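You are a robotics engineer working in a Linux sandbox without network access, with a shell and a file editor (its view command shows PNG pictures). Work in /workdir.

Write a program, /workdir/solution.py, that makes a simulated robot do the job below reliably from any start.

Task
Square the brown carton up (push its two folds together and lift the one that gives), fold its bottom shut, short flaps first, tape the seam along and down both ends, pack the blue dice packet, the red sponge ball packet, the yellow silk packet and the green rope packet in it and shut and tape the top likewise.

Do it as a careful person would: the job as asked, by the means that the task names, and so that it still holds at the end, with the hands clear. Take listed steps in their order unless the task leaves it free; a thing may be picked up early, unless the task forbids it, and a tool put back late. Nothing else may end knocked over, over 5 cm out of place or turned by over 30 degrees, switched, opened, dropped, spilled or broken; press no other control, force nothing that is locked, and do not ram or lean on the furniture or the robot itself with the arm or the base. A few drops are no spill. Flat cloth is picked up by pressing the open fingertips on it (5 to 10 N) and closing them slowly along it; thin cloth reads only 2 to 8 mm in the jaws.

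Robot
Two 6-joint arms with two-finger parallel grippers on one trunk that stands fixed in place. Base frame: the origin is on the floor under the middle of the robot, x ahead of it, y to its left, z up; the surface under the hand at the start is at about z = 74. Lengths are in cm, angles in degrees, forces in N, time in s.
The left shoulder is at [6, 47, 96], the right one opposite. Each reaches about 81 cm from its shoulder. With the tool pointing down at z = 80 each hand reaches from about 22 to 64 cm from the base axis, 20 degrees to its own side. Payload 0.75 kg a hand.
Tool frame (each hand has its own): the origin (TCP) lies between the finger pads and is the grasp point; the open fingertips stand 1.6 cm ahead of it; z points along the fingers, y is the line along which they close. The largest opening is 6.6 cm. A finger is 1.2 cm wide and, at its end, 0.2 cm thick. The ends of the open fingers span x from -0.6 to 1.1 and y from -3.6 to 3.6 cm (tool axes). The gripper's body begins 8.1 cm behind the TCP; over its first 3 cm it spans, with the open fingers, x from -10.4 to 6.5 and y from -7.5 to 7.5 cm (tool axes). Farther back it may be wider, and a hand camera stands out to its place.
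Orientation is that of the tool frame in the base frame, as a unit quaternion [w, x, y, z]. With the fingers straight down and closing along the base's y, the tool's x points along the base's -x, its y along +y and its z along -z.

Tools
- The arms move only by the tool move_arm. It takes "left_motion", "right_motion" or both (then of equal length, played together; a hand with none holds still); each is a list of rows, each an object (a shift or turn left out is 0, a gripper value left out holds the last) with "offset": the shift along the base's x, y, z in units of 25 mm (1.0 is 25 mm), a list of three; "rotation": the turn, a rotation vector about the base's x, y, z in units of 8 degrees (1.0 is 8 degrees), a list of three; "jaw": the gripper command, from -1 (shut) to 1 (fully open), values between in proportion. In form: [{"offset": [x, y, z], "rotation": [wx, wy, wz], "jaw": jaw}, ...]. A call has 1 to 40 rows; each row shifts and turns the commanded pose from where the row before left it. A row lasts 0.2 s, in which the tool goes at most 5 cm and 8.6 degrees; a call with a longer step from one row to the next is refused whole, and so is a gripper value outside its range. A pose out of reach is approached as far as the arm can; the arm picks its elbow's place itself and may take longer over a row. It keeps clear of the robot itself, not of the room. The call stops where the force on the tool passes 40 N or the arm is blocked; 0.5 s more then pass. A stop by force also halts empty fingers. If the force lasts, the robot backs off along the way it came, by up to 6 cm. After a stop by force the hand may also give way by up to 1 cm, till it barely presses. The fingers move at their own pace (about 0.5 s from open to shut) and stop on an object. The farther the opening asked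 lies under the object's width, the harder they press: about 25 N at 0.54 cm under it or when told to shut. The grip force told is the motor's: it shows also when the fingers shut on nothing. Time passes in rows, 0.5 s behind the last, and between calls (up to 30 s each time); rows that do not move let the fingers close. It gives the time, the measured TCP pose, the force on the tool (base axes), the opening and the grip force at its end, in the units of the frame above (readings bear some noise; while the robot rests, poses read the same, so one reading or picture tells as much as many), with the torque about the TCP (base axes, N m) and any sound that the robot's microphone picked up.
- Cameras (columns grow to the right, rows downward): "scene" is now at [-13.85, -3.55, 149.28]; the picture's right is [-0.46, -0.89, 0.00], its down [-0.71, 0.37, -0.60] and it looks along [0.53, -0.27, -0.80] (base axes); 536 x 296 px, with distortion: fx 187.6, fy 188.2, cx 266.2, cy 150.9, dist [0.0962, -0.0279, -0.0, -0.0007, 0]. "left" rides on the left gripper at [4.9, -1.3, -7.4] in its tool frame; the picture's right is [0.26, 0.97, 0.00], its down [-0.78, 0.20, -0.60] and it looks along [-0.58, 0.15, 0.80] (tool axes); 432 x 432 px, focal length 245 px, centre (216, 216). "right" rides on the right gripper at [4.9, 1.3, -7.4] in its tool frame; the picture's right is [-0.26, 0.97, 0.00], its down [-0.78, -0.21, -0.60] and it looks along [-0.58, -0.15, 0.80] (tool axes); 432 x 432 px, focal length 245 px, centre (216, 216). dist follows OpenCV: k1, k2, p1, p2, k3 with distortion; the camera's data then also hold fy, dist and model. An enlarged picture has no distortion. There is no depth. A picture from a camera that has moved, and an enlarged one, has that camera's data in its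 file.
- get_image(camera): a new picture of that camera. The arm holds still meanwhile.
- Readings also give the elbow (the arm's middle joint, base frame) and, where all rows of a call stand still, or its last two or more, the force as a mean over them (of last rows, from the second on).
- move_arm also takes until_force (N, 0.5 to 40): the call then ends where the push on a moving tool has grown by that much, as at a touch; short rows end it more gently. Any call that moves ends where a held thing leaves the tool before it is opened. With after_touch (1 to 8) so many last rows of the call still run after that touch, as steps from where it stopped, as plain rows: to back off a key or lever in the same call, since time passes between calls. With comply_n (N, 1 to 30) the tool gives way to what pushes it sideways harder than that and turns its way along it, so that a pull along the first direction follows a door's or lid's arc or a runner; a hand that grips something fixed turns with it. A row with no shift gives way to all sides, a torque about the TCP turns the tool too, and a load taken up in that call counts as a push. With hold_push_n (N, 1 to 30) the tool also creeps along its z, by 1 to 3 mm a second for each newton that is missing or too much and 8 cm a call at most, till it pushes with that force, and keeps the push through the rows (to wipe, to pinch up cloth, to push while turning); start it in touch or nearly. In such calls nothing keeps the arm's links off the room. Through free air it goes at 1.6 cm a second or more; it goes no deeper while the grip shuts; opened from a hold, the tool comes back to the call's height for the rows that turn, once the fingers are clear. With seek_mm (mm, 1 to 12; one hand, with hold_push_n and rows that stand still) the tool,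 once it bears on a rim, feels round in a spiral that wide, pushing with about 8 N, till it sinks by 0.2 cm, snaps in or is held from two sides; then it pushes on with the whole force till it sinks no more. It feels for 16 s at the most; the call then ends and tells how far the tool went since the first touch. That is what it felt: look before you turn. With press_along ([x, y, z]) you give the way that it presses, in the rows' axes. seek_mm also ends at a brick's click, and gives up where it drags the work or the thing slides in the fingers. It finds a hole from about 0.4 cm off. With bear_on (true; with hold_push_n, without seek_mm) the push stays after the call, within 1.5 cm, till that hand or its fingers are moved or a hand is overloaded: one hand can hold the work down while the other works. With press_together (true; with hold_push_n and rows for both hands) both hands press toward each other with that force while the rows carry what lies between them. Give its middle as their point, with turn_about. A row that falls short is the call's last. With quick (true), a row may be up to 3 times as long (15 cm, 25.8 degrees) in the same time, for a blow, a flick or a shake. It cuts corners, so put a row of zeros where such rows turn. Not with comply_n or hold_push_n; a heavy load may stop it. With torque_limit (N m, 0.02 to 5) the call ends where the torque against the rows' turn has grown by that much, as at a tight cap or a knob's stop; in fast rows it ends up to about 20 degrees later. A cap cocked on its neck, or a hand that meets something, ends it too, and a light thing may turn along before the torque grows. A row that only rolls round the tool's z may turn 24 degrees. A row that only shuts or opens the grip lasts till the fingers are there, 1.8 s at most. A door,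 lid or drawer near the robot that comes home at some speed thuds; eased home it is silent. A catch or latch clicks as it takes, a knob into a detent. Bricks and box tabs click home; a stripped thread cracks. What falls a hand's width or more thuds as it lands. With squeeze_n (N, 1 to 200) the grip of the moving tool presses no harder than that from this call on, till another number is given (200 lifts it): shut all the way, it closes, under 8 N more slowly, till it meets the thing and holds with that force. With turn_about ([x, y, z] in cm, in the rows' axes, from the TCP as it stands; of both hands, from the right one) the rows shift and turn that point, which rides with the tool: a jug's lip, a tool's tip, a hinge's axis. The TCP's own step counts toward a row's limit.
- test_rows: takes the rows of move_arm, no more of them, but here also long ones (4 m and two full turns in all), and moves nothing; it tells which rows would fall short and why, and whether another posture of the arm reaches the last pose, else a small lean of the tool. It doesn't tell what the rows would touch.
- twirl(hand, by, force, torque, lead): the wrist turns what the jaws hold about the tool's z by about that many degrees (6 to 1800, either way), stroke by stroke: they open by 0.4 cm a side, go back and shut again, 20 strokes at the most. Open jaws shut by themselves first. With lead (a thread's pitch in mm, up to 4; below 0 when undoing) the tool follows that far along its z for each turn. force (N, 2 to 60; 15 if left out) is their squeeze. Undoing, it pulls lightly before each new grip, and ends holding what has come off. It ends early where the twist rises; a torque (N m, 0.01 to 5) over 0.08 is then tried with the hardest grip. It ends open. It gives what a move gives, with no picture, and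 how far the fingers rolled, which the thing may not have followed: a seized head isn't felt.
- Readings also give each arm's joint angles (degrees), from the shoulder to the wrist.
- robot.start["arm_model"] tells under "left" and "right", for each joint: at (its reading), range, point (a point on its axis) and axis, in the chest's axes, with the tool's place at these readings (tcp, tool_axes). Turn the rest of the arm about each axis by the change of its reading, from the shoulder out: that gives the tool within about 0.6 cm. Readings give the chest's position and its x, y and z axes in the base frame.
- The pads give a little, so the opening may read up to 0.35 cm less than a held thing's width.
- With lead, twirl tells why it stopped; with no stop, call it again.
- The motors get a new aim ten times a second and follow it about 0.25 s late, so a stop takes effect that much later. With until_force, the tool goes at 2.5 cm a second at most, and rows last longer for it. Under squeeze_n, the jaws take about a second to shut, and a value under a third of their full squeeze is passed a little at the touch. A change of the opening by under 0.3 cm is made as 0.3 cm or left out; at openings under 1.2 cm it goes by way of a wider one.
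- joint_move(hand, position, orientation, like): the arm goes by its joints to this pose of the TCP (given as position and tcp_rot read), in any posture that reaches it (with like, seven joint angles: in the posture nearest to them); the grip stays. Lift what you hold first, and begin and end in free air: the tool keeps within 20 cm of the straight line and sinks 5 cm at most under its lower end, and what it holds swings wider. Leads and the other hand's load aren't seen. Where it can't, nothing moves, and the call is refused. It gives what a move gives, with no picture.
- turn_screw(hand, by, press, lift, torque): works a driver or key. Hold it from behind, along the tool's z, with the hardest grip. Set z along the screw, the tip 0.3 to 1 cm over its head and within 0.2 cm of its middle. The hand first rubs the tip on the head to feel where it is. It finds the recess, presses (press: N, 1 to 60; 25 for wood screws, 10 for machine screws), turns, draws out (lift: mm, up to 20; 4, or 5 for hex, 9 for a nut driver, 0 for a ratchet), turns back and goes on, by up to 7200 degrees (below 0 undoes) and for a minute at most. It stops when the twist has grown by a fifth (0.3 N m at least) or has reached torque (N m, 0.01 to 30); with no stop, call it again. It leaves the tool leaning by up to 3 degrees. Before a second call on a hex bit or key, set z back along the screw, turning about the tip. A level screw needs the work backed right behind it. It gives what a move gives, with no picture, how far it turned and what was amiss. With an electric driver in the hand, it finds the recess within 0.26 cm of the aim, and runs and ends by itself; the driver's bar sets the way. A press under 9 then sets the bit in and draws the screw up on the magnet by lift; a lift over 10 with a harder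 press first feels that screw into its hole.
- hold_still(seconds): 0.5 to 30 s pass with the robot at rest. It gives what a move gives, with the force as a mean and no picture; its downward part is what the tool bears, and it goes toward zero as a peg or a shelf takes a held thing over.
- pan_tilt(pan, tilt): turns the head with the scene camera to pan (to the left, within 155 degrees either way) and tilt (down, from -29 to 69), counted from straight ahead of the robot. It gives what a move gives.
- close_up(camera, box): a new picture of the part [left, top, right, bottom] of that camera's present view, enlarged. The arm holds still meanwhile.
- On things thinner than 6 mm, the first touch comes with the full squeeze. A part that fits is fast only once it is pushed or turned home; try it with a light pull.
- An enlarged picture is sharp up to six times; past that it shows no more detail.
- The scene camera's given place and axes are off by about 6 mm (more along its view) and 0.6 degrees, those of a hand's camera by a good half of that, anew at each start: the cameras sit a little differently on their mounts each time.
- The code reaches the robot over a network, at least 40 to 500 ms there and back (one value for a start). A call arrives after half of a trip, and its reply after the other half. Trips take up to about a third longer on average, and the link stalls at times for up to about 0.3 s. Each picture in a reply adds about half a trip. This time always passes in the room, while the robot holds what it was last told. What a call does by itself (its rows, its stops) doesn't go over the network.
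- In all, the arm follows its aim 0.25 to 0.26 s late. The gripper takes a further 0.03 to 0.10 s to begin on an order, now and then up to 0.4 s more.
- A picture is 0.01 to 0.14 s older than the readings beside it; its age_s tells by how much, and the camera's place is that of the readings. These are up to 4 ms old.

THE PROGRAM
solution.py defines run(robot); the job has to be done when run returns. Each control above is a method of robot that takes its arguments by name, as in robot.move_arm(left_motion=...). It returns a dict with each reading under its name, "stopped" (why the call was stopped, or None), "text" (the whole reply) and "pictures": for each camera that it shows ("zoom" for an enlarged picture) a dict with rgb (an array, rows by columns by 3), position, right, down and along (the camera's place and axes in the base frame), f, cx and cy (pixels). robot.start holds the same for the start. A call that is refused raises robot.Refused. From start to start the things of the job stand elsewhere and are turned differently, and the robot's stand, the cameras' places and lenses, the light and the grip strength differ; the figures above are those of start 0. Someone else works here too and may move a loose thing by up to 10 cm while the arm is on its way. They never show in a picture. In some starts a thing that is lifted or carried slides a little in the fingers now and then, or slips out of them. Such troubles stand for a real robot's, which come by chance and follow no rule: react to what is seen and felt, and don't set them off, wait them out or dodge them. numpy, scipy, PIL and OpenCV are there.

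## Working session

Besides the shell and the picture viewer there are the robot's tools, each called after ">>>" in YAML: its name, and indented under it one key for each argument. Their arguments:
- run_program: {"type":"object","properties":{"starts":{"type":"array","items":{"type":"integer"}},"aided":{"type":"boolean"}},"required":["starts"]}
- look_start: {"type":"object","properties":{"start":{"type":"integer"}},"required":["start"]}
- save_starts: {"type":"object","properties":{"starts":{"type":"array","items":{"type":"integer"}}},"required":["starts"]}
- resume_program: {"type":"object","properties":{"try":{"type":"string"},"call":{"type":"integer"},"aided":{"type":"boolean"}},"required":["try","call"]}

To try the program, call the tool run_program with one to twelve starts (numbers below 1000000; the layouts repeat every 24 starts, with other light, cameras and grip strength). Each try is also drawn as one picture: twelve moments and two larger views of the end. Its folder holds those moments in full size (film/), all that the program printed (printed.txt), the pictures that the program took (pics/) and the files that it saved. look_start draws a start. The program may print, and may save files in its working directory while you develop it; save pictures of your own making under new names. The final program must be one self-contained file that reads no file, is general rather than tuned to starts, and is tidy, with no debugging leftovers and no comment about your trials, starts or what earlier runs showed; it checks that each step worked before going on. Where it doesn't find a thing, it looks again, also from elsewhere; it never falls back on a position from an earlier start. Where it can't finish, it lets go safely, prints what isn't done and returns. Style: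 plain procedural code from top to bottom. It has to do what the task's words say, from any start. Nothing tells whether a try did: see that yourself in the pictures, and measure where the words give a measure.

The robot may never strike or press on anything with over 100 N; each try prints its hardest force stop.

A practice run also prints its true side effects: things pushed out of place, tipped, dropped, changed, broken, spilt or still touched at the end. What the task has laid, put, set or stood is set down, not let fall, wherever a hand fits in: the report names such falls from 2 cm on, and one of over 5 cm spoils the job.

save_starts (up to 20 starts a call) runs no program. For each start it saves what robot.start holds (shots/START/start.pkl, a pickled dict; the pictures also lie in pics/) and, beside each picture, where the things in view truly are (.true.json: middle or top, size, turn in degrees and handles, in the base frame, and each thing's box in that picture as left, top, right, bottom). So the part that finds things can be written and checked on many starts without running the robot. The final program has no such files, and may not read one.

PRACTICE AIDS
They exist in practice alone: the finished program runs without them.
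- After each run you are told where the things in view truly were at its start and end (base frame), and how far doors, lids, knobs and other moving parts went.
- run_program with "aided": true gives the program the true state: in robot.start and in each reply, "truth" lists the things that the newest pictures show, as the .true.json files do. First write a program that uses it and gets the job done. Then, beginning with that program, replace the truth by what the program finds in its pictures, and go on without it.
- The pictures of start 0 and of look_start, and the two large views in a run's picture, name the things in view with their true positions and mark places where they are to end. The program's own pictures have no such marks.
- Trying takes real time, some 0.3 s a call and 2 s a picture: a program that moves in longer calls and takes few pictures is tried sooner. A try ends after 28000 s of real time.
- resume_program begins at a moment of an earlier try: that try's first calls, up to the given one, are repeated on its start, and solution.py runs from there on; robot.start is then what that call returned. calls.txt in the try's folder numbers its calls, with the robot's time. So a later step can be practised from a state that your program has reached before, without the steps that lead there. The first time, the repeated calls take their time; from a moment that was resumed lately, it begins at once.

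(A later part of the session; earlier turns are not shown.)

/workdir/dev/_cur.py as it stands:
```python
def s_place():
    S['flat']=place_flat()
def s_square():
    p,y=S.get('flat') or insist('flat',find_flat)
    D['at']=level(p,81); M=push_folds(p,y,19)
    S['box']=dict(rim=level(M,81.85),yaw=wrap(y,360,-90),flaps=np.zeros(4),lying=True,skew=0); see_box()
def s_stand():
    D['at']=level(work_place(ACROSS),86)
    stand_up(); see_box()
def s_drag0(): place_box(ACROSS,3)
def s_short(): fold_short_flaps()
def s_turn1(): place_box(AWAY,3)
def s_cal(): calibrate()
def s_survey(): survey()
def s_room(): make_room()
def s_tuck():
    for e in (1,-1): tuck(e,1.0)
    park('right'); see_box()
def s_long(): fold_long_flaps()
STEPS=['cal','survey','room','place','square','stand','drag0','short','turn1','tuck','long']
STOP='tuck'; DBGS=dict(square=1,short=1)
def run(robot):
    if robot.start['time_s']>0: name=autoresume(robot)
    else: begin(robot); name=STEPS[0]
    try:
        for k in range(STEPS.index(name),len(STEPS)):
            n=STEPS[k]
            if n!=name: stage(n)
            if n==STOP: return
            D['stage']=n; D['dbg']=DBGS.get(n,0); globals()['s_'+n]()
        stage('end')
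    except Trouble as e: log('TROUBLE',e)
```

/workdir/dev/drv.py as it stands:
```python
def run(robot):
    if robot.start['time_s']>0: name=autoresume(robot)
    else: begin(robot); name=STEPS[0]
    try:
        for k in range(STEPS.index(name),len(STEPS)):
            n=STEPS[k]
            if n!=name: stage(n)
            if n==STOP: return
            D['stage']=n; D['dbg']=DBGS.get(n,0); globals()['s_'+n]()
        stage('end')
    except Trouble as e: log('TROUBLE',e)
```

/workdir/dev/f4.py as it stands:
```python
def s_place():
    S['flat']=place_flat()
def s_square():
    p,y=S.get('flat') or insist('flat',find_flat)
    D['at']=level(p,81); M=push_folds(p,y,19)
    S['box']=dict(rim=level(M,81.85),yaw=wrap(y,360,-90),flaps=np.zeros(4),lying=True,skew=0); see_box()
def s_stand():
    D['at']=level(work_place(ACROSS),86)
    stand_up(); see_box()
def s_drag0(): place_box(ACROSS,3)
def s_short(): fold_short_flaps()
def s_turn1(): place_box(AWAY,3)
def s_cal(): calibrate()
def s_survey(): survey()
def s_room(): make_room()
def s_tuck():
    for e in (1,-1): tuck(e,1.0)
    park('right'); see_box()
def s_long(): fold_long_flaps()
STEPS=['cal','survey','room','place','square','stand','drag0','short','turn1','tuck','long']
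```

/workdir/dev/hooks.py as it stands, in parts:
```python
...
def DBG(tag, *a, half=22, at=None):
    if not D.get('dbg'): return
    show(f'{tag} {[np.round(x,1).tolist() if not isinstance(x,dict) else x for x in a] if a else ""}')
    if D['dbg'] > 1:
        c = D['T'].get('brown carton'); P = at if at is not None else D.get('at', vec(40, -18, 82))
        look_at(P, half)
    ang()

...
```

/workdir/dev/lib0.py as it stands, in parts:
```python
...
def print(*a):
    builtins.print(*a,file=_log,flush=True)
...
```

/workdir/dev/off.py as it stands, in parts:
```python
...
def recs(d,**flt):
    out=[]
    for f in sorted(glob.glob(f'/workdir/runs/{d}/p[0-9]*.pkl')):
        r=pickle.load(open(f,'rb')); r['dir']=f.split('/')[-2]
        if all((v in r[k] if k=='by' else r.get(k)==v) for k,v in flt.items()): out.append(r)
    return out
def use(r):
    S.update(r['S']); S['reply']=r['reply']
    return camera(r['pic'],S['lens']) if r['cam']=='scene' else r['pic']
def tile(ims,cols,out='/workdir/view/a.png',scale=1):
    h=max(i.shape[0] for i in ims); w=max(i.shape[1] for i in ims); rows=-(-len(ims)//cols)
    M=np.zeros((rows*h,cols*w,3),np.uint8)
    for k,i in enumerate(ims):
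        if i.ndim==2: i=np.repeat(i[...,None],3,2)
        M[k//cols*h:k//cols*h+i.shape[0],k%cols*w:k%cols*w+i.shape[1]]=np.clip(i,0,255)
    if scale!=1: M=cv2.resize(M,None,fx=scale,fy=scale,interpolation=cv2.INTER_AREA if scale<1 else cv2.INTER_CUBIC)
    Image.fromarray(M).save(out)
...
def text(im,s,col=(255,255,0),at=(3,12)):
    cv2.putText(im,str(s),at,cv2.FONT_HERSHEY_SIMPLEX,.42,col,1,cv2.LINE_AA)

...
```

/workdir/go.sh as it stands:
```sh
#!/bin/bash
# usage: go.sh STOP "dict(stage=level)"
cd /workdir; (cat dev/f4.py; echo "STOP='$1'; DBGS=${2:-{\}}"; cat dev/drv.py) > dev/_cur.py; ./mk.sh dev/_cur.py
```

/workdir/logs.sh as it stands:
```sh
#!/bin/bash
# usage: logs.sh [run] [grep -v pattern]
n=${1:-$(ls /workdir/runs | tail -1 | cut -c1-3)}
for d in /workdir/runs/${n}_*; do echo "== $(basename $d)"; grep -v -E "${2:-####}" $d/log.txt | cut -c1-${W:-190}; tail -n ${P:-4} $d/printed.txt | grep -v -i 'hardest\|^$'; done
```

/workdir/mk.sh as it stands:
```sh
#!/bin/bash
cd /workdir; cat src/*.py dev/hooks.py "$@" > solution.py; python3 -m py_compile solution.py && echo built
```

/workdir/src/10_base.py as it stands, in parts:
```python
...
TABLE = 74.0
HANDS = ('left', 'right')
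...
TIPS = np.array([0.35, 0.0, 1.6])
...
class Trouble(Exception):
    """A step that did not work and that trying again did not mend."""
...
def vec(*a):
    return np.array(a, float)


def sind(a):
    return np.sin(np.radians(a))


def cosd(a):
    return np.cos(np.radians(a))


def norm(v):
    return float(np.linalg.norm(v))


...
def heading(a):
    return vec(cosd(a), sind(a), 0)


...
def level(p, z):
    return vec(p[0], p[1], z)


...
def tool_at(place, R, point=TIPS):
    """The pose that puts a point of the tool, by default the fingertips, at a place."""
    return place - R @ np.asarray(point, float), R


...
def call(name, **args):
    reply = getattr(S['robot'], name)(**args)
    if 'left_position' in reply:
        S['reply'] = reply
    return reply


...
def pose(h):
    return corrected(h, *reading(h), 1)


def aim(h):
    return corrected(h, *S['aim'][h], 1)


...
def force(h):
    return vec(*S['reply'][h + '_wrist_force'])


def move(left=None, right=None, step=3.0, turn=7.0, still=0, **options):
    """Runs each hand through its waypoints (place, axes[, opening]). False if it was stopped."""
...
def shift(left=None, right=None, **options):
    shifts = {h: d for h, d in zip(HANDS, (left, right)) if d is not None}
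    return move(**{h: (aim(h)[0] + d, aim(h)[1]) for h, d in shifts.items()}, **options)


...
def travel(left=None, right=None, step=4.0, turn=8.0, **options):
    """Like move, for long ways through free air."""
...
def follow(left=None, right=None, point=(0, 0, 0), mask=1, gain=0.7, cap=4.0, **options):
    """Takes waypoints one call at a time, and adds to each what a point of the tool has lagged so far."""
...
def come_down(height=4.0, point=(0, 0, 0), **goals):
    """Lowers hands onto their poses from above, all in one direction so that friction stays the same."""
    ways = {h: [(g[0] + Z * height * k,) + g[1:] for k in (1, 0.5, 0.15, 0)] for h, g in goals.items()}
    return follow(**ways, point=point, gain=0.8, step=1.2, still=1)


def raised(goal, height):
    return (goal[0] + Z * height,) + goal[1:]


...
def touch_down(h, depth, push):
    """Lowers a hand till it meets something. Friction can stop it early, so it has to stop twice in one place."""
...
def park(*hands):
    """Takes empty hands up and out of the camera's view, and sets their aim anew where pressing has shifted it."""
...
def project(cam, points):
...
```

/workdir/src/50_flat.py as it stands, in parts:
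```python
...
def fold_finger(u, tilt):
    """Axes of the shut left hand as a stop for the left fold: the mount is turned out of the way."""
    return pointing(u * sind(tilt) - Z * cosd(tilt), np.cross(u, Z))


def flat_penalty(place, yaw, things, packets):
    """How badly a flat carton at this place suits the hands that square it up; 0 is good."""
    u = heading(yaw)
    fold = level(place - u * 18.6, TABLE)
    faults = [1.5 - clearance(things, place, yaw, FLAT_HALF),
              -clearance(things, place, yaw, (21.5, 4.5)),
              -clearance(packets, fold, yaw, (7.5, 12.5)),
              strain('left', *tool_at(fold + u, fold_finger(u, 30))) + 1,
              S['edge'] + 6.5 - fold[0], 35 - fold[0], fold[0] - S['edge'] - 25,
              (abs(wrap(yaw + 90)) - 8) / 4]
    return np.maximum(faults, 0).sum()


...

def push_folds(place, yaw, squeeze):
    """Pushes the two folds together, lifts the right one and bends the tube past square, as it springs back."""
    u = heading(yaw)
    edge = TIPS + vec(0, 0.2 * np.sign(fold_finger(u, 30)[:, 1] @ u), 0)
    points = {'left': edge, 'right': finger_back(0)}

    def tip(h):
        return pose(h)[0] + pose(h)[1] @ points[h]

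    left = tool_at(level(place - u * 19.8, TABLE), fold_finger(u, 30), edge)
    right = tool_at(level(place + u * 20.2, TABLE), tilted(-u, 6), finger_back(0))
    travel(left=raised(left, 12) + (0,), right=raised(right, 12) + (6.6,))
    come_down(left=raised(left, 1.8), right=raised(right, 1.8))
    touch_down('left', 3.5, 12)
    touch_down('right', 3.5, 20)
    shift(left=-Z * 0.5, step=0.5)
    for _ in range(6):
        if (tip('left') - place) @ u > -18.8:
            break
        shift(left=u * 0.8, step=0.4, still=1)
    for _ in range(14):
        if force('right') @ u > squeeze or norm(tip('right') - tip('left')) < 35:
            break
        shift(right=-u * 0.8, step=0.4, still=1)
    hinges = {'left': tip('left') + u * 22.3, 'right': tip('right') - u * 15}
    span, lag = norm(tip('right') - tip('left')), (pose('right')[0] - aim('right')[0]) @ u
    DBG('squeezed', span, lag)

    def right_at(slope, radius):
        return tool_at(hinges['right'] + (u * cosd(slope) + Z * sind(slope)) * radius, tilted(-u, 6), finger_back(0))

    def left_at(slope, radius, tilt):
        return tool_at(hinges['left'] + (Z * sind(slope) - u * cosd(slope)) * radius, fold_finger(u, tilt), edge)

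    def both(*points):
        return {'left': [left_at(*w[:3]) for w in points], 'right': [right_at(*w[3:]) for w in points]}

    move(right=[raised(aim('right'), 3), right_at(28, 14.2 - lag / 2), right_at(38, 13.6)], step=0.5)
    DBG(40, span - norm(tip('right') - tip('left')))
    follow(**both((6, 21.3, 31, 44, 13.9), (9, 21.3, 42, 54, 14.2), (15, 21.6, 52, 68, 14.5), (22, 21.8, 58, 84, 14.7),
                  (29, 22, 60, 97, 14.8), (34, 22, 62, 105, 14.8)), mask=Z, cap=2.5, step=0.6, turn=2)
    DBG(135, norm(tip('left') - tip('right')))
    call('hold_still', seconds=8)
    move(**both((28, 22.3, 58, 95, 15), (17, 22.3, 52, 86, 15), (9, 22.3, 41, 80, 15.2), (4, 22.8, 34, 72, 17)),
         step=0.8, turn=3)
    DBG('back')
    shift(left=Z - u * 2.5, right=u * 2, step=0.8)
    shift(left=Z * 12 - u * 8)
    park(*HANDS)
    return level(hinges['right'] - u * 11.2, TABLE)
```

>>> resume_program:
  try: "066_start21"
  call: 102
  aided: true

```text
start 21: the program ran to its end; ended at 462 s after 217 calls; force stops 0; side effects: none; picture: runs/074_start21/film.png
truly, at the start (base frame, cm): brown carton middle [37.4, -4.2, 74.2], turned -88.0 degrees; blue dice packet middle [34.2, 18.6, 76.0], turned -86.0 degrees; brown carton inside top [33.0, -4.3, 81.8], turned -88.0 degrees; red sponge ball packet middle [40.6, 24.2, 76.5], turned -91.0 degrees; yellow silk packet middle [47.3, 19.4, 75.8], turned -87.0 degrees; green rope packet middle [53.5, 23.5, 76.3], turned -92.0 degrees; brown carton left bottom flap middle [28.8, -1.0, 74.8], turned to 0.0 degrees (shut 90.0, open 0.0); brown carton front bottom flap middle [28.5, -4.5, 74.2], turned to 0.0 degrees (shut 90.0, open 0.0); stock tray middle [43.7, 21.3, 74.6], turned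 -89.0 degrees; brown carton left wall middle [37.3, -0.7, 74.8], turned to 2.0 degrees (shut 90.0, open 0.0); brown carton back bottom flap middle [29.1, -19.5, 75.1], turned to 0.0 degrees (shut 90.0, open 0.0); brown carton back wall middle [38.0, -19.2, 75.1], turned to 178.0 degrees (shut 90.0, open 0.0); brown carton left top flap middle [45.8, -0.4, 74.8], turned to 0.0 degrees (shut 90.0, open 0.0); brown carton front top flap middle [46.3, -3.9, 74.2], turned to 0.0 degrees (shut 90.0, open 0.0); brown carton back top flap middle [46.8, -18.8, 75.1], turned to 0.0 degrees (shut 90.0, open 0.0); red tape gun middle [44.3, -37.6, 76.9], turned 12.0 degrees
truly, at the end (base frame, cm): brown carton middle [36.6, -13.1, 74.2], turned -76.0 degrees; blue dice packet middle [34.2, 18.6, 76.0], turned -86.0 degrees; brown carton inside top [32.3, -14.2, 81.8], turned -76.0 degrees; red sponge ball packet middle [40.6, 24.2, 76.5], turned -91.0 degrees; yellow silk packet middle [47.3, 19.4, 75.8], turned -87.0 degrees; green rope packet middle [53.5, 23.5, 76.3], turned -92.0 degrees; red tape gun middle [47.6, -44.0, 76.9], turned 23.0 degrees; brown carton right wall middle [41.2, -31.1, 74.4], turned to 2.0 degrees (shut 90.0, open 0.0); brown carton left wall middle [35.8, -9.7, 74.8], turned to 2.0 degrees (shut 90.0, open 0.0); brown carton right bottom flap middle [33.0, -33.2, 74.4], turned to -0.0 degrees (shut 90.0, open 0.0); brown carton left top flap middle [44.0, -7.7, 74.8], turned to 0.0 degrees (shut 90.0, open 0.0); brown carton back wall middle [40.3, -27.7, 75.1], turned to 178.0 degrees (shut 90.0, open 0.0); brown carton left bottom flap middle [27.6, -11.8, 74.8], turned to 0.0 degrees (shut 90.0, open 0.0); brown carton back bottom flap middle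 [31.7, -29.9, 75.1], turned to 0.0 degrees (shut 90.0, open 0.0); brown carton front top flap middle [45.3, -11.0, 74.2], turned to 0.0 degrees (shut 90.0, open 0.0); brown carton back top flap middle [48.9, -25.5, 75.1], turned to 0.0 degrees (shut 90.0, open 0.0)
truly, parts that move: brown carton left bottom flap turns from 90 (shut) to 0 (open) degrees: 0 at the start, 0 to 0 on the way, 0 at the end; brown carton front bottom flap turns from 90 (shut) to 0 (open) degrees: 0 at the start, 0 to 0 on the way, 0 at the end; brown carton left wall turns from 90 (shut) to 0 (open) degrees: 2 at the start, 2 to 12.1 on the way, 2 at the end; brown carton back bottom flap turns from 90 (shut) to 0 (open) degrees: 0 at the start, 0 to 0 on the way, 0 at the end; brown carton back wall turns from 90 (shut) to 0 (open) degrees: 178 at the start, 167.9 to 178 on the way, 178 at the end; brown carton left top flap turns from 90 (shut) to 0 (open) degrees: 0 at the start, 0 to 0 on the way, 0 at the end; brown carton front top flap turns from 90 (shut) to 0 (open) degrees: 0 at the start, 0 to 0 on the way, 0 at the end; brown carton back top flap turns from 90 (shut) to 0 (open) degrees: 0 at the start, 0 to 0 on the way, 0 at the end
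```

```bash
cd /workdir && W=260 ./logs.sh "" 'touch|flat'
```

```text
== 074_start21
[102] 066_start21 square 0.10
[129] front 22 22 1.83 [74.35, 74.18] 14/9:2.3 17/10:11.9 | tips [37.   5.1 74.7] [ 38.  -31.5  77.7] [36.5, -6.1, 74.2] 0 tilts [21, 21]
[163] front 22 22 1.48 [74.37, 74.19] 13/9:2.2 15/11:10.8 | tips [37.5  3.9 74.7] [ 38.3 -32.7  77.5] [36.9, -7.2, 74.3] 0 tilts [22, 21]
[200] front 22 22 2.2 [74.36, 74.2] 9/6:2.0 12/9:2.0 15/11:11.8 | tips [36.4  2.1 74.7] [ 39.4 -34.5  77.8] [36.2, -9.2, 74.2] 0 tilts [22, 21]
[235] side 28 22 1.86 [74.35, 74.2] 12/9:2.0 13/12:12.1 | tips [35.7  1.  74.5] [ 39.8 -35.3  77.7] [36.3, -10.1, 74.2] 0 tilts [28, 21]
[275] front 18 18 2.29 [74.41, 74.23] 11/9:2.0 13/11:2.0 16/15:11.6 | tips [35.8  0.2 74.7] [ 40.9 -36.1  77.6] [36.7, -11.0, 74.2] 0 tilts [18, 17]
[313] front 26 26 1.45 [74.37, 74.2] 11/7:2.0 10/10:2.9 12/11:8.3 | tips [36.5 -0.2 74.8] [ 41.8 -36.6  77.6] [38.1, -11.2, 74.5] 1 tilts [26, 25]
```

```bash
cd /workdir && python3 - <<'E'
s=open('src/50_flat.py').read()
i=s.index("def push_folds")
s=s[:i]+'''def push_folds(place, yaw, squeeze):
    """Pushes the two folds together, lifts the right one and bends the tube past square, as it springs back.

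    The carton only gives when it is pushed between its two layers. So each hand leans on the table
    with one edge of its fingertips, which holds the other edge at the height of the fold.
    Gives the middle of the tube, or None if it stayed flat.
    """
    u = heading(yaw)
    edges = {'left': TIPS - vec(0, 0.2, 0), 'right': TIPS + vec(0, 1.2, 0)}

    def tip(h):
        return pose(h)[0] + pose(h)[1] @ edges[h]

    def span():
        return norm(tip('right') - tip('left'))

    left = tool_at(level(place - u * 19.8, TABLE), fold_finger(u, 27), edges['left'])
    right = tool_at(level(place + u * 20.2, TABLE + 0.9), fold_finger(u, -22), edges['right'])
    travel(left=raised(left, 12) + (0,), right=raised(right, 12) + (2.0,))
    come_down(left=raised(left, 1.8), right=raised(right, 1.8))
    touch_down('left', 3.5, 12)
    touch_down('right', 3.5, 20)
    shift(left=-Z * 0.5, step=0.5)
    for _ in range(6):
        if (tip('left') - place) @ u > -18.8:
            break
        shift(left=u * 0.8, step=0.4, still=1)
    for _ in range(14):
        if force('right') @ u > squeeze or span() < 35:
            break
        shift(right=-u * 0.7, step=0.4, still=1)
    hinges = {'left': tip('left') + u * 22.3, 'right': level(tip('right') - u * 15, TABLE + 0.3)}
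    flat, lag = span(), (pose('right')[0] - aim('right')[0]) @ u
    DBG('squeezed', flat, lag)

    def right_at(slope, radius):
        spot = hinges['right'] + (u * cosd(slope) + Z * sind(slope)) * radius
        return tool_at(spot, fold_finger(u, np.interp(slope, (38, 84), (-22, -12))), edges['right'])

    def left_at(slope, radius, tilt):
        spot = hinges['left'] + (Z * sind(slope) - u * cosd(slope)) * radius
        return tool_at(spot, fold_finger(u, tilt), edges['left'])

    def both(*points):
        return {'left': [left_at(*w[:3]) for w in points], 'right': [right_at(*w[3:]) for w in points]}

    move(right=[raised(aim('right'), 3.5), right_at(28, 14.4 - lag / 2), right_at(38, 13.8)], step=0.5)
    DBG(40, flat - span())
    gave = flat > 35 and 0.8 < flat - span() < 3.5
    if gave:
        follow(**both((6, 21.3, 29, 44, 14.1), (9, 21.3, 40, 54, 14.3), (15, 21.6, 52, 68, 14.5),
                      (22, 21.8, 58, 84, 14.7), (29, 22, 60, 97, 14.8), (34, 22, 62, 105, 14.8)),
               mask=Z, cap=2.5, step=0.6, turn=2)
        DBG(135, span())
        call('hold_still', seconds=8)
        move(**both((28, 22.3, 58, 95, 15), (17, 22.3, 52, 86, 15), (9, 22.3, 41, 80, 15.2), (4, 22.8, 32, 72, 17)),
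             step=0.8, turn=3)
        DBG('back')
    else:
        move(right=[right_at(a, 14.5) for a in (25, 12, 4)], step=0.8)
    shift(left=Z - u * 2.5, right=u * 2, step=0.8)
    shift(left=Z * 12 - u * 8, right=Z * 3 + u * 3)
    park(*HANDS)
    return level(hinges['right'] - u * 11.2, TABLE) if gave else None
'''
s=s.replace("Axes of the shut left hand as a stop for the left fold: the mount is turned out of the way.","Axes of a hand at a fold: it closes along u and leans that way, with the camera's mount out of the way.")
s=s.replace("fold_finger(u, 30))) + 1","fold_finger(u, 27))) + 1")
open('src/50_flat.py','w').write(s)
s=open('dev/f4.py').read()
s=s.replace("push_folds(p,y,19)","push_folds(p,y,18)\n    if M is None: raise Trouble('flat')")
open('dev/f4.py','w').write(s)
E
python3 - <<'E'
exec(open('/workdir/dev/off.py').read())
u=heading(-90); print(fold_finger(u,27)[:,1]@u, fold_finger(u,-22)[:,1]@u)
E
./go.sh stand "dict(square=3)"
```

```text
-0.8910065241883679 -0.9271838545667874
built
```

>>> resume_program:
  try: "066_start21"
  call: 102
  aided: true

```text
start 21: the program ran to its end; ended at 190 s after 42 calls; force stops 0; side effects: none; picture: runs/075_start21/film.png
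truly, at the start (base frame, cm): brown carton middle [37.4, -4.2, 74.2], turned -88.0 degrees; blue dice packet middle [34.2, 18.6, 76.0], turned -86.0 degrees; brown carton inside top [33.0, -4.3, 81.8], turned -88.0 degrees; red sponge ball packet middle [40.6, 24.2, 76.5], turned -91.0 degrees; yellow silk packet middle [47.3, 19.4, 75.8], turned -87.0 degrees; green rope packet middle [53.5, 23.5, 76.3], turned -92.0 degrees; brown carton left bottom flap middle [28.8, -1.0, 74.8], turned to 0.0 degrees (shut 90.0, open 0.0); brown carton front bottom flap middle [28.5, -4.5, 74.2], turned to 0.0 degrees (shut 90.0, open 0.0); stock tray middle [43.7, 21.3, 74.6], turned -89.0 degrees; brown carton left wall middle [37.3, -0.7, 74.8], turned to 2.0 degrees (shut 90.0, open 0.0); brown carton back bottom flap middle [29.1, -19.5, 75.1], turned to 0.0 degrees (shut 90.0, open 0.0); brown carton back wall middle [38.0, -19.2, 75.1], turned to 178.0 degrees (shut 90.0, open 0.0); brown carton left top flap middle [45.8, -0.4, 74.8], turned to 0.0 degrees (shut 90.0, open 0.0); brown carton front top flap middle [46.3, -3.9, 74.2], turned to 0.0 degrees (shut 90.0, open 0.0); brown carton back top flap middle [46.8, -18.8, 75.1], turned to 0.0 degrees (shut 90.0, open 0.0); red tape gun middle [44.3, -37.6, 76.9], turned 12.0 degrees
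truly, at the end (base frame, cm): brown carton middle [31.7, -13.5, 75.1], turned -73.0 degrees; blue dice packet middle [34.2, 18.6, 76.0], turned -86.0 degrees; brown carton inside top [27.1, -14.4, 82.7], turned -73.0 degrees; red sponge ball packet middle [40.6, 24.2, 76.5], turned -91.0 degrees; yellow silk packet middle [47.3, 19.4, 75.8], turned -87.0 degrees; green rope packet middle [53.5, 23.5, 76.3], turned -92.0 degrees; brown carton right bottom flap middle [28.9, -33.5, 77.8], turned to -0.1 degrees (shut 90.0, open 0.0); brown carton back bottom flap middle [27.4, -30.0, 79.3], turned to 0.0 degrees (shut 90.0, open 0.0); brown carton back wall middle [35.9, -27.3, 79.5], turned to 169.0 degrees (shut 90.0, open 0.0); red tape gun middle [44.6, -41.8, 76.9], turned 31.0 degrees; brown carton back top flap middle [44.4, -24.7, 79.6], turned to 0.3 degrees (shut 90.0, open 0.0); red t-shirt middle [59.4, 52.6, 79.0], its own corners (two of the hem, then the upper outer ends) [[55.1, 42.8, 74.6], [56.9, 46.0, 74.5], [63.4, 43.0, 77.4], [61.9, 43.0, 74.8]], the middle of its top edge [61.6, 58.4, 82.3], 12% lying open; washing basket middle [60.0, 53.0, 78.2], turned 180.0 degrees; stock tray middle [43.7, 21.3, 74.6], turned -89.0 degrees; brown carton front bottom flap middle [23.2, -16.2, 75.0], turned to 0.8 degrees (shut 90.0, open 0.0)
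truly, parts that move: brown carton left bottom flap turns from 90 (shut) to 0 (open) degrees: 0 at the start, 0 to 0 on the way, 0 at the end; brown carton front bottom flap turns from 90 (shut) to 0 (open) degrees: 0 at the start, 0 to 0.8 on the way, 0.8 at the end; brown carton left wall turns from 90 (shut) to 0 (open) degrees: 2 at the start, 2 to 30 on the way, 11 at the end; brown carton back bottom flap turns from 90 (shut) to 0 (open) degrees: 0 at the start, 0 to 0 on the way, 0 at the end; brown carton back wall turns from 90 (shut) to 0 (open) degrees: 178 at the start, 150 to 178 on the way, 169 at the end; brown carton left top flap turns from 90 (shut) to 0 (open) degrees: 0 at the start, 0 to 0.2 on the way, 0.2 at the end; brown carton front top flap turns from 90 (shut) to 0 (open) degrees: 0 at the start, 0 to 0.3 on the way, 0.2 at the end; brown carton back top flap turns from 90 (shut) to 0 (open) degrees: 0 at the start, 0 to 0.3 on the way, 0.3 at the end
```

```bash
cd /workdir && ./logs.sh "" ' A ' | tail -22
```

```text
== 075_start21
[102] 066_start21 square 0.10
[110] touch left True tip z 74.32
[112] touch right True tip z 74.18
[114]  l[36.3  7.1 74.4] F[-3  5  8] [36.3, -5.5, 74.2] -89.0 0
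[116]  l[36.5  6.8 74.4] F[-10  13  12] [36.3, -5.5, 74.2] -89.0 0
[118]  l[36.8  6.2 74.4] F[-9 13 12] [36.3, -5.5, 74.2] -89.0 0
[120]  r[ 37.6 -34.1  74.6] F[-1 -6  4] [36.3, -5.5, 74.2] -89.0 0
[122]  r[ 37.4 -32.9  74.6] F[-5 -1  1] [36.3, -5.5, 74.2] -89.0 0
[124]  r[ 37.3 -32.3  74.6] F[-2 -2  2] [36.3, -5.3, 74.2] -88.0 0
[126]  r[ 37.6 -32.1  74.7] F[-5 -5  1] [36.3, -5.2, 74.2] -88.0 0
[128]  r[ 37.9 -32.1  74.7] F[ -7 -11   5] [36.5, -5.2, 74.2] -87.0 0
[130]  r[ 38.2 -32.   74.7] F[ -8 -15   6] [36.5, -5.2, 74.2] -87.0 0
[132]  r[ 38.5 -31.9  74.7] F[ -7 -19  10] [36.7, -5.2, 74.2] -87.0 0
[132] squeezed [36.8, 2.7] t=174.0 | l p[37.3  6.9 75.8] e[0.6 0.5 0.5] a0.9 F[-6.7 11.6 11.8] g0.0 | r p[ 38.8 -32.5  76.2] e[ 1.  -2.7  0.1] a3.0 F[ -7.3 -19.2  10. ] g1.8
[135]  r[ 39.1 -30.3  81.7] F[  1 -12  -5] lw=27 rw=27 [37.0, -5.1, 74.4] -86.0 1
[135] 40 [0.7] t=178.1 | l p[37.3  6.9 75.8] e[0.7 0.6 0.5] a1.1 F[-5.3 11.5 12.5] g0.0 | r p[ 39.5 -30.9  83.2] e[ 0.7 -2.5 -0.7] a2.7 F[  1.1 -11.5  -4.8] g1.86
[138]  r[ 39.  -31.9  75.2] F[ 2 -3  4] lw=4 rw=4 [36.9, -5.2, 74.2] -86.0 0
[140]  l[36.1  7.8 74.4] F[ 8 -9 -6] r[ 38.9 -33.4  75.1] F[ 4  1 -1] lw=4 rw=4 [36.2, -6.6, 74.2] -85.0 0
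[142]  l[36.  15.7 86.6] F[ 9 -7 -5] r[ 38.7 -36.2  77.6] F[ 8  3 -8] lw=5 rw=5 [34.6, -9.7, 74.9] -82.0 3
[144] TROUBLE flat
```

```bash
cd /workdir && python3 - <<'E'
exec(open('/workdir/dev/off.py').read())
R=[r for r in recs('075_start21') if r['n'] in (132,135,138,140,142)]
ims=[]
for r in R:
    cam=use(r); p,Q=pose('right'); uv=project(cam,p).astype(int); im=r['pic']['rgb']
    c=im[max(0,uv[1]-50):uv[1]+50,uv[0]-60:uv[0]+50]
    c=cv2.resize((255*(c/255.)**.6).astype(np.uint8),None,fx=3.5,fy=3.5,interpolation=cv2.INTER_CUBIC); text(c,r['n']); ims.append(c)
tile(ims,3)
E
```

```text
(no output)
```

View /workdir/view/a.png

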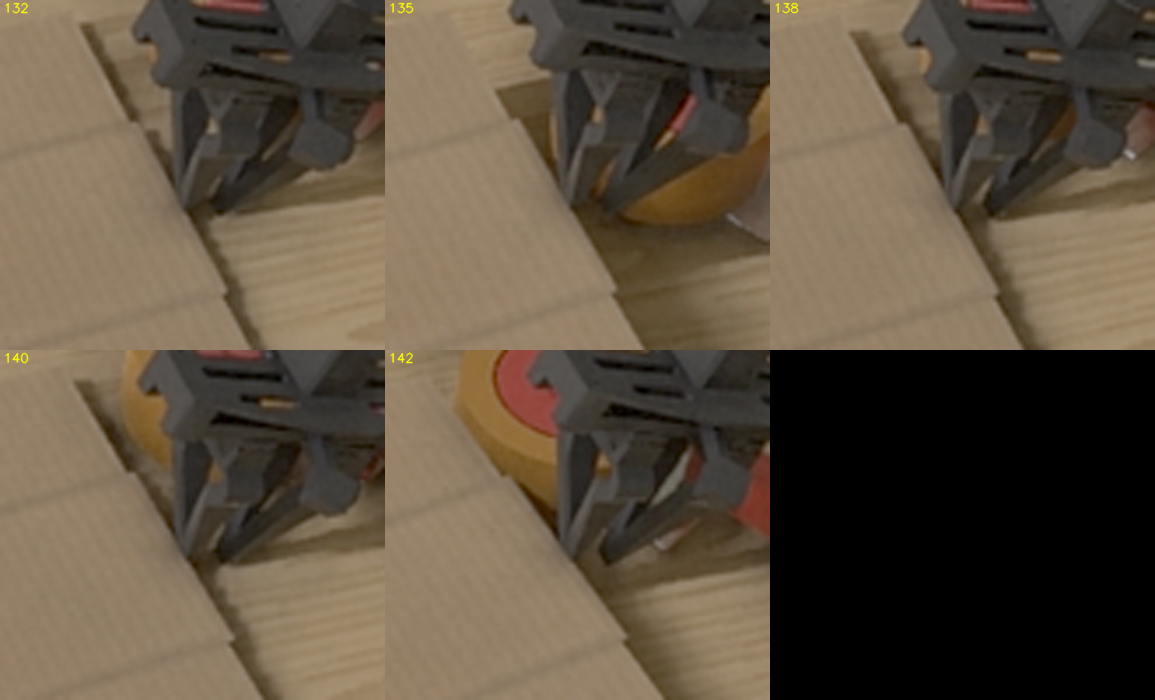

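```bash
cd /workdir && sed -i 's/0.8 < flat - span() < 3.5/0.45 < flat - span() < 3.5/; s/right_at(38, 13.8)\], step/right_at(41, 13.8)], step/; s/(6, 21.3, 29, 44, 14.1)/(6, 21.3, 29, 46, 14.1)/' src/50_flat.py && ./go.sh stand "dict(square=3)"
```

```text
built
```

>>> resume_program:
  try: "066_start21"
  call: 102
  aided: true

```text
start 21: the program ran to its end; ended at 212 s after 59 calls; force stops 0; side effects: none; picture: runs/076_start21/film.png
truly, at the start (base frame, cm): brown carton middle [37.4, -4.2, 74.2], turned -88.0 degrees; blue dice packet middle [34.2, 18.6, 76.0], turned -86.0 degrees; brown carton inside top [33.0, -4.3, 81.8], turned -88.0 degrees; red sponge ball packet middle [40.6, 24.2, 76.5], turned -91.0 degrees; yellow silk packet middle [47.3, 19.4, 75.8], turned -87.0 degrees; green rope packet middle [53.5, 23.5, 76.3], turned -92.0 degrees; brown carton left bottom flap middle [28.8, -1.0, 74.8], turned to 0.0 degrees (shut 90.0, open 0.0); brown carton front bottom flap middle [28.5, -4.5, 74.2], turned to 0.0 degrees (shut 90.0, open 0.0); stock tray middle [43.7, 21.3, 74.6], turned -89.0 degrees; brown carton left wall middle [37.3, -0.7, 74.8], turned to 2.0 degrees (shut 90.0, open 0.0); brown carton back bottom flap middle [29.1, -19.5, 75.1], turned to 0.0 degrees (shut 90.0, open 0.0); brown carton back wall middle [38.0, -19.2, 75.1], turned to 178.0 degrees (shut 90.0, open 0.0); brown carton left top flap middle [45.8, -0.4, 74.8], turned to 0.0 degrees (shut 90.0, open 0.0); brown carton front top flap middle [46.3, -3.9, 74.2], turned to 0.0 degrees (shut 90.0, open 0.0); brown carton back top flap middle [46.8, -18.8, 75.1], turned to 0.0 degrees (shut 90.0, open 0.0); red tape gun middle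 [44.3, -37.6, 76.9], turned 12.0 degrees
truly, at the end (base frame, cm): brown carton middle [37.4, -5.5, 74.2], turned -86.0 degrees; blue dice packet middle [34.2, 18.6, 76.0], turned -86.0 degrees; red sponge ball packet middle [40.6, 24.2, 76.5], turned -91.0 degrees; yellow silk packet middle [47.3, 19.4, 75.8], turned -87.0 degrees; green rope packet middle [53.5, 23.5, 76.3], turned -92.0 degrees; red tape gun middle [44.5, -41.2, 76.9], turned 31.0 degrees; brown carton right bottom flap middle [29.8, -18.3, 81.8], turned to 0.0 degrees (shut 90.0, open 0.0); brown carton right wall middle [38.3, -17.7, 81.8], turned to 82.2 degrees (shut 90.0, open 0.0); red t-shirt middle [59.4, 52.6, 79.0], its own corners (two of the hem, then the upper outer ends) [[55.1, 42.8, 74.6], [56.9, 46.0, 74.5], [63.4, 43.0, 77.4], [61.9, 43.0, 74.8]], the middle of its top edge [61.6, 58.4, 82.3], 12% lying open; washing basket middle [60.0, 53.0, 78.2], turned 180.0 degrees; brown carton back bottom flap middle [28.7, -8.2, 89.4], turned to 0.0 degrees (shut 90.0, open 0.0); brown carton right top flap middle [46.8, -17.0, 81.8], turned to 0.2 degrees (shut 90.0, open 0.0); stock tray middle [43.7, 21.3, 74.6], turned -89.0 degrees
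truly, parts that move: brown carton left bottom flap turns from 90 (shut) to 0 (open) degrees: 0 at the start, 0 to 0 on the way, 0 at the end; brown carton front bottom flap turns from 90 (shut) to 0 (open) degrees: 0 at the start, 0 to 0.5 on the way, 0.5 at the end; brown carton left wall turns from 90 (shut) to 0 (open) degrees: 2 at the start, 2 to 135 on the way, 82.2 at the end; brown carton back bottom flap turns from 90 (shut) to 0 (open) degrees: 0 at the start, 0 to 0 on the way, 0 at the end; brown carton back wall turns from 90 (shut) to 0 (open) degrees: 178 at the start, 45 to 178 on the way, 97.8 at the end; brown carton left top flap turns from 90 (shut) to 0 (open) degrees: 0 at the start, -0.2 to 0 on the way, -0.2 at the end; brown carton front top flap turns from 90 (shut) to 0 (open) degrees: 0 at the start, 0 to 0.6 on the way, 0.5 at the end; brown carton back top flap turns from 90 (shut) to 0 (open) degrees: 0 at the start, 0 to 0 on the way, 0 at the end
```

```bash
cd /workdir && ./logs.sh "" ' A ' | tail -19
```

```text
[129]  r[ 38.  -32.3  74.7] F[ -8 -13   8] [36.5, -5.5, 74.2] -88.0 0
[131]  r[ 38.3 -32.2  74.6] F[ -8 -17   9] [36.6, -5.4, 74.2] -87.0 0
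[133]  r[ 38.6 -32.1  74.7] F[ -7 -20  10] [36.7, -5.3, 74.2] -87.0 0
[133] squeezed [36.8, 2.9] t=175.5 | l p[37.3  6.7 75.8] e[0.7 0.5 0.5] a1.4 F[-6.2 11.1 12.2] g0.0 | r p[ 38.9 -32.7  76.2] e[ 1.  -2.8  0.1] a2.8 F[ -7.3 -19.6   9.6] g1.77
[136]  r[ 39.3 -29.7  82.4] F[  0 -11  -2] lw=33 rw=33 [37.0, -5.3, 74.2] -86.0 0
[136] 40 [1.3] t=180.1 | l p[37.4  6.8 75.8] e[0.7 0.6 0.5] a1.6 F[-5.8 10.5 11.4] g0.0 | r p[ 39.6 -30.2  83.9] e[ 0.8 -2.2 -0.5] a1.9 F[  0.4 -10.7  -2.4] g1.86
[139]  l[37.3  6.5 74.7] F[-3  7 -9] r[ 39.  -28.5  83.5] F[-1 -7 -4] lw=39 rw=39 [37.2, -4.9, 74.3] -86.0 1
[141]  l[37.8  6.  77.2] F[ 8  0 -9] r[ 39.  -27.1  85.3] F[-2 -8 -1] lw=55 rw=55 [37.5, -5.2, 75.6] -87.0 8
[143]  l[37.6  5.2 80.2] F[  9  -3 -10] r[ 38.9 -23.5  88. ] F[-4 -7  3] lw=81 rw=81 [37.6, -5.7, 77.1] -87.0 15
[145]  l[37.7  4.3 82.6] F[ 8 -3 -7] r[ 38.7 -19.1  89.2] F[-9 -8  6] lw=106 rw=106 [37.6, -6.2, 78.3] -87.0 22
[147]  l[37.4  3.4 84.7] F[ 6 -1 -9] r[ 38.5 -15.3  89.2] F[-8 -6  8] lw=127 rw=127 [37.6, -6.7, 79.3] -86.0 28
[149]  l[37.7  3.  85.7] F[  3   4 -12] r[ 38.6 -13.7  88.9] F[-10 -12  15] lw=135 rw=135 [37.9, -6.8, 79.8] -86.0 31
[149] 135 [15.9] t=191.1 | l p[38.   4.4 86.5] e[ 0.5  1.2 -2.3] a3.6 F[  3.3   4.3 -11.5] g0.0 | r p[ 39.  -14.1  90.5] e[ 0.6 -0.4  1.2] a1.7 F[-10.5 -12.3  14.6] g1.94
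[153]  l[37.   6.6 76. ] F[-7  6  4] r[ 38.5 -22.5  89.5] F[10  6 -3] lw=82 rw=82 [37.4, -5.5, 74.2] -86.0 0
[153] back  t=204.2 | l p[37.3  7.4 77.4] e[-0.1  0.2  0.1] a0.5 F[-6.7  6.4  4.5] g0.0 | r p[ 38.9 -22.8  91.1] e[ 0.2 -0.1 -0.6] a1.4 F[10.   6.3 -2.6] g1.97
[156]  l[37.   8.8 76.1] F[ 8 -7 -8] r[ 38.6 -24.4  89.6] F[10  6 -4] lw=82 rw=82 [37.4, -5.5, 74.2] -86.0 0
[158]  l[36.9 16.6 88.6] F[ 9 -6 -5] r[ 38.7 -27.4  92.5] F[ 7  3 -4] lw=82 rw=82 [37.4, -5.5, 74.2] -86.0 0
[161] box [45.  -5.  81.8] -86 [0. 0. 0. 0.] skew 0 tilt 0 z 74.2
[161] #### ck stand t=212.1
```

```bash
cd /workdir && sed -n '/^def square/,/^def run/p' runs/020_start21/solution.py | tail -12; grep -v '^ *T' runs/020_*/log.txt | cut -c1-120 | tail -14; grep -h "bw=\|135 \|hold\|wait" runs/05[7-9]_start9/log.txt runs/06[0-2]_start9/log.txt | grep -o "^\[[0-9]*\] [a-z0-9]* .* t=[0-9.]*\|lw=[0-9]*" | tr '\n' ' ' | cut -c1-1200
```

```text
    both(100,slide,1.0,2.8,-20,58,6,step=.7,turn=3); look()
    ck('held')
    shift(left=-u*7+Z*3,step=1); shift(left=-u*8+Z*10,tag=None); look()
    def arc(a,ease,down,tr=-20,**kw):
        R=tilted(-u,tr); tipR=R0+u*(15*cosd(a)-15+slide+ease)+Z*(15*sind(a)-.5-down)
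        return move(right=(tipat(tipR,R,face(0)),R),tag=str(a),step=.8,**kw)
    for a,e,d in ((112,1.3,2.5),(124,1.6,2.0),(136,2,1.6),(147,2,1.4)): arc(a,e,d); look()
    for a,e,d in ((130,3.5,.5),(110,4,.3),(90,5,0)): arc(a,e,d)
    look()
    shift(right=u*4+Z*8,tag=None); wait(5); look()
    ck('square')
def run(robot):
[27] 112 t=37.9 | r p[ 37.7 -16.5  86.8] e[ 0.  -0.3  0.2] a0.6 F[ -6.9 -10.5   1.4] g6.61
     A bbf=0 btf=0 bw=45 fbf=1 ftf=0 lbf=0 ltf=0 lw=135 rbf=-0 rtf=-0 rw=135 [37.7, -16.0, 74.2] -92.0 0
[29] 124 t=39.3 | r p[ 38.2 -14.5  86.7] e[ 0.7 -0.7  1. ] a1.8 F[ -7.5 -13.3  12.7] g6.58
     A bbf=0 btf=0 bw=45 fbf=1 ftf=0 lbf=0 ltf=0 lw=135 rbf=-0 rtf=-0 rw=135 [38.3, -13.9, 74.2] -94.0 0
[31] 136 t=40.8 | r p[ 38.9 -12.4  86.6] e[ 1.4 -0.6  2.5] a3.7 F[-10.8 -17.   25.1] g6.58
     A bbf=0 btf=0 bw=45 fbf=1 ftf=0 lbf=0 ltf=0 lw=135 rbf=-0 rtf=-0 rw=135 [39.1, -11.8, 74.2] -96.0 0
[33] 147 t=42.1 | r p[ 39.3 -11.3  86.5] e[0. 0. 0.] a0.0 F[ 7.9 11.3  3.7] g6.61 STOP row 4 (right hand): the force on 
     A bbf=0 btf=0 bw=45 fbf=1 ftf=0 lbf=0 ltf=0 lw=135 rbf=-0 rtf=-0 rw=135 [39.5, -10.6, 74.2] -98.0 0
[35] 130 t=43.9 | r p[ 37.7 -14.   86.7] e[0.1 0.4 0.5] a1.1 F[ 8.  11.4  6.6] g6.61
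[36] 110 t=46.0 | r p[ 37.6 -19.2  88.8] e[-0.2  0.3 -0.2] a0.8 F[ 9.  11.8 -1.4] g6.58
[37] 90 t=48.2 | r p[ 37.8 -25.1  90.6] e[-0.2  0.4  0.4] a0.8 F[5.  9.4 5.5] g6.58
     A bbf=0 btf=0 bw=76 fbf=1 ftf=2 lbf=0 ltf=0 lw=123 rbf=-0 rtf=-0 rw=104 [38.3, -17.3, 74.3] -97.0 2
     A bbf=0 btf=0 bw=89 fbf=1 ftf=1 lbf=0 ltf=0 lw=91 rbf=-0 rtf=-0 rw=91 [38.3, -17.3, 74.2] -97.0 0
#### ck square at call 41
lw=2 lw=2 lw=25 lw=43 lw=65 lw=106 lw=107 lw=109 lw=112 lw=95 lw=129 lw=135 lw=85 lw=2 lw=78 lw=77 lw=77 lw=100 lw=135 lw=83 lw=2 lw=75 lw=74 lw=60 lw=30 lw=30 lw=2 lw=36 lw=47 lw=71 lw=104 lw=124 lw=135 lw=80 lw=80 lw=2 lw=35 [129] 135 (16.33414633695651,) t=203.7 lw=135 lw=88 lw=88 lw=86 lw=86 lw=82 
```

```bash
cd /workdir && cp src/50_flat.py /tmp/50.bak && python3 - <<'E'
s=open('src/50_flat.py').read()
s=s.replace("""        move(**both((28, 22.3, 58, 95, 15), (17, 22.3, 52, 86, 15), (9, 22.3, 41, 80, 15.2), (4, 22.8, 32, 72, 17)),
             step=0.8, turn=3)""","""        follow(**both((28, 22.3, 58, 95, 15), (22,22.3,55,90,15),(17, 22.3, 52, 86, 15),(13,22.3,46,83,15.1), (9, 22.3, 41, 80, 15.2), (7,22.5,38,77,15.8),(5.5,22.6,35,75,16.4),(4, 22.8, 32, 72, 17)),
             step=0.8, turn=3,mask=0)""")
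open('src/50_flat.py','w').write(s)
E
./go.sh stand "dict(square=3)"; cp /tmp/50.bak src/50_flat.py
```

```text
built
```

>>> resume_program:
  try: "066_start21"
  call: 102
  aided: true

```text
start 21: the program ran to its end; ended at 215 s after 71 calls; force stops 0; side effects: none; picture: runs/077_start21/film.png
truly, at the start (base frame, cm): brown carton middle [37.4, -4.2, 74.2], turned -88.0 degrees; blue dice packet middle [34.2, 18.6, 76.0], turned -86.0 degrees; brown carton inside top [33.0, -4.3, 81.8], turned -88.0 degrees; red sponge ball packet middle [40.6, 24.2, 76.5], turned -91.0 degrees; yellow silk packet middle [47.3, 19.4, 75.8], turned -87.0 degrees; green rope packet middle [53.5, 23.5, 76.3], turned -92.0 degrees; brown carton left bottom flap middle [28.8, -1.0, 74.8], turned to 0.0 degrees (shut 90.0, open 0.0); brown carton front bottom flap middle [28.5, -4.5, 74.2], turned to 0.0 degrees (shut 90.0, open 0.0); stock tray middle [43.7, 21.3, 74.6], turned -89.0 degrees; brown carton left wall middle [37.3, -0.7, 74.8], turned to 2.0 degrees (shut 90.0, open 0.0); brown carton back bottom flap middle [29.1, -19.5, 75.1], turned to 0.0 degrees (shut 90.0, open 0.0); brown carton back wall middle [38.0, -19.2, 75.1], turned to 178.0 degrees (shut 90.0, open 0.0); brown carton left top flap middle [45.8, -0.4, 74.8], turned to 0.0 degrees (shut 90.0, open 0.0); brown carton front top flap middle [46.3, -3.9, 74.2], turned to 0.0 degrees (shut 90.0, open 0.0); brown carton back top flap middle [46.8, -18.8, 75.1], turned to 0.0 degrees (shut 90.0, open 0.0); red tape gun middle [44.3, -37.6, 76.9], turned 12.0 degrees
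truly, at the end (base frame, cm): brown carton middle [37.3, -5.1, 74.2], turned -85.0 degrees; blue dice packet middle [34.2, 18.6, 76.0], turned -86.0 degrees; red sponge ball packet middle [40.6, 24.2, 76.5], turned -91.0 degrees; yellow silk packet middle [47.3, 19.4, 75.8], turned -87.0 degrees; green rope packet middle [53.5, 23.5, 76.3], turned -92.0 degrees; red tape gun middle [44.5, -41.2, 76.9], turned 31.0 degrees; brown carton right bottom flap middle [29.8, -18.1, 81.7], turned to 0.0 degrees (shut 90.0, open 0.0); red t-shirt middle [59.4, 52.6, 79.0], its own corners (two of the hem, then the upper outer ends) [[55.1, 42.8, 74.6], [56.9, 46.0, 74.5], [63.4, 43.0, 77.4], [61.9, 43.0, 74.8]], the middle of its top edge [61.6, 58.4, 82.3], 12% lying open; brown carton right wall middle [38.3, -17.4, 81.8], turned to 81.6 degrees (shut 90.0, open 0.0); washing basket middle [60.0, 53.0, 78.2], turned 180.0 degrees; stock tray middle [43.7, 21.3, 74.6], turned -89.0 degrees; brown carton back bottom flap middle [28.6, -8.0, 89.4], turned to 0.0 degrees (shut 90.0, open 0.0); brown carton right top flap middle [46.8, -16.7, 81.7], turned to 0.1 degrees (shut 90.0, open 0.0)
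truly, parts that move: brown carton left bottom flap turns from 90 (shut) to 0 (open) degrees: 0 at the start, 0 to 0 on the way, 0 at the end; brown carton front bottom flap turns from 90 (shut) to 0 (open) degrees: 0 at the start, 0 to 0.6 on the way, 0.6 at the end; brown carton left wall turns from 90 (shut) to 0 (open) degrees: 2 at the start, 2 to 135 on the way, 81.6 at the end; brown carton back bottom flap turns from 90 (shut) to 0 (open) degrees: 0 at the start, 0 to 0 on the way, 0 at the end; brown carton back wall turns from 90 (shut) to 0 (open) degrees: 178 at the start, 45 to 178 on the way, 98.4 at the end; brown carton left top flap turns from 90 (shut) to 0 (open) degrees: 0 at the start, 0 to 0 on the way, 0 at the end; brown carton front top flap turns from 90 (shut) to 0 (open) degrees: 0 at the start, 0 to 0.3 on the way, 0.3 at the end; brown carton back top flap turns from 90 (shut) to 0 (open) degrees: 0 at the start, 0 to 0 on the way, 0 at the end
```

```bash
cd /workdir && ./logs.sh "" ' A ' | tail -16
```

```text
[145]  l[37.4  3.6 84.6] F[  2   0 -10] r[ 38.5 -15.1  89.2] F[-7 -7  7] lw=126 rw=126 [37.5, -6.5, 79.3] -86.0 28
[147]  l[37.7  3.1 85.7] F[  0   6 -14] r[ 38.6 -13.7  88.9] F[-11 -13  16] lw=135 rw=135 [37.8, -6.7, 79.8] -86.0 31
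[147] 135 [15.8] t=188.7 | l p[37.9  4.5 86.5] e[ 0.6  1.1 -2.3] a3.5 F[ -0.3   6.2 -13.5] g0.0 | r p[ 39.  -14.   90.5] e[ 0.7 -0.5  1.1] a1.6 F[-10.9 -13.1  16.2] g1.91
[151]  l[37.8  3.4 85.3] F[1 2 4] r[ 39.  -15.7  89.3] F[8 7 5] lw=126 rw=126 [38.0, -6.4, 79.6] -86.0 30
[153]  l[37.7  4.4 83.2] F[2 2 5] r[ 39.  -17.1  89.3] F[9 5 8] lw=114 rw=114 [37.9, -6.0, 78.6] -86.0 24
[155]  l[37.8  5.2 81.2] F[-1  4  4] r[ 39.1 -18.2  89.3] F[10  5  8] lw=105 rw=105 [37.9, -5.6, 77.6] -86.0 18
[157]  l[37.3  5.8 79.5] F[-6  7  4] r[ 39.  -19.2  89.2] F[10  5  6] lw=96 rw=96 [37.7, -5.3, 76.7] -85.0 13
[159]  l[37.1  6.2 78. ] F[-6  8  4] r[ 39.1 -20.   89. ] F[9 4 6] lw=88 rw=88 [37.5, -5.1, 76.0] -85.0 9
[161]  l[37.   6.3 77.3] F[-6  6  4] r[ 38.9 -20.7  88.9] F[10  6  0] lw=84 rw=84 [37.4, -5.1, 75.6] -85.0 7
[163]  l[36.9  6.4 76.8] F[-7  6  5] r[ 38.4 -21.3  89.1] F[10  7 -2] lw=82 rw=82 [37.3, -5.1, 74.2] -85.0 0
[165]  l[36.9  6.8 76.2] F[-6  8  4] r[ 38.4 -22.2  89.5] F[10  7 -3] lw=82 rw=82 [37.3, -5.1, 74.2] -85.0 0
[165] back  t=207.1 | l p[37.2  7.6 77.5] e[0.  0.2 0.3] a0.4 F[-5.9  7.7  4.3] g0.0 | r p[ 38.8 -22.6  91.1] e[ 0.2  0.  -0.6] a1.6 F[ 9.5  7.2 -2.8] g1.97
[168]  l[36.8  9.  76.2] F[ 9 -8 -8] r[ 38.5 -24.4  89.5] F[10  5 -1] lw=82 rw=82 [37.3, -5.1, 74.2] -85.0 0
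[170]  l[36.8 16.7 88.8] F[10 -5 -5] r[ 38.5 -27.3  92.4] F[ 4  3 -6] lw=82 rw=82 [37.3, -5.1, 74.2] -85.0 0
[173] box [44.9 -4.4 81.8] -85 [0. 0. 0. 0.] skew 0 tilt 0 z 74.2
[173] #### ck stand t=215.0
```

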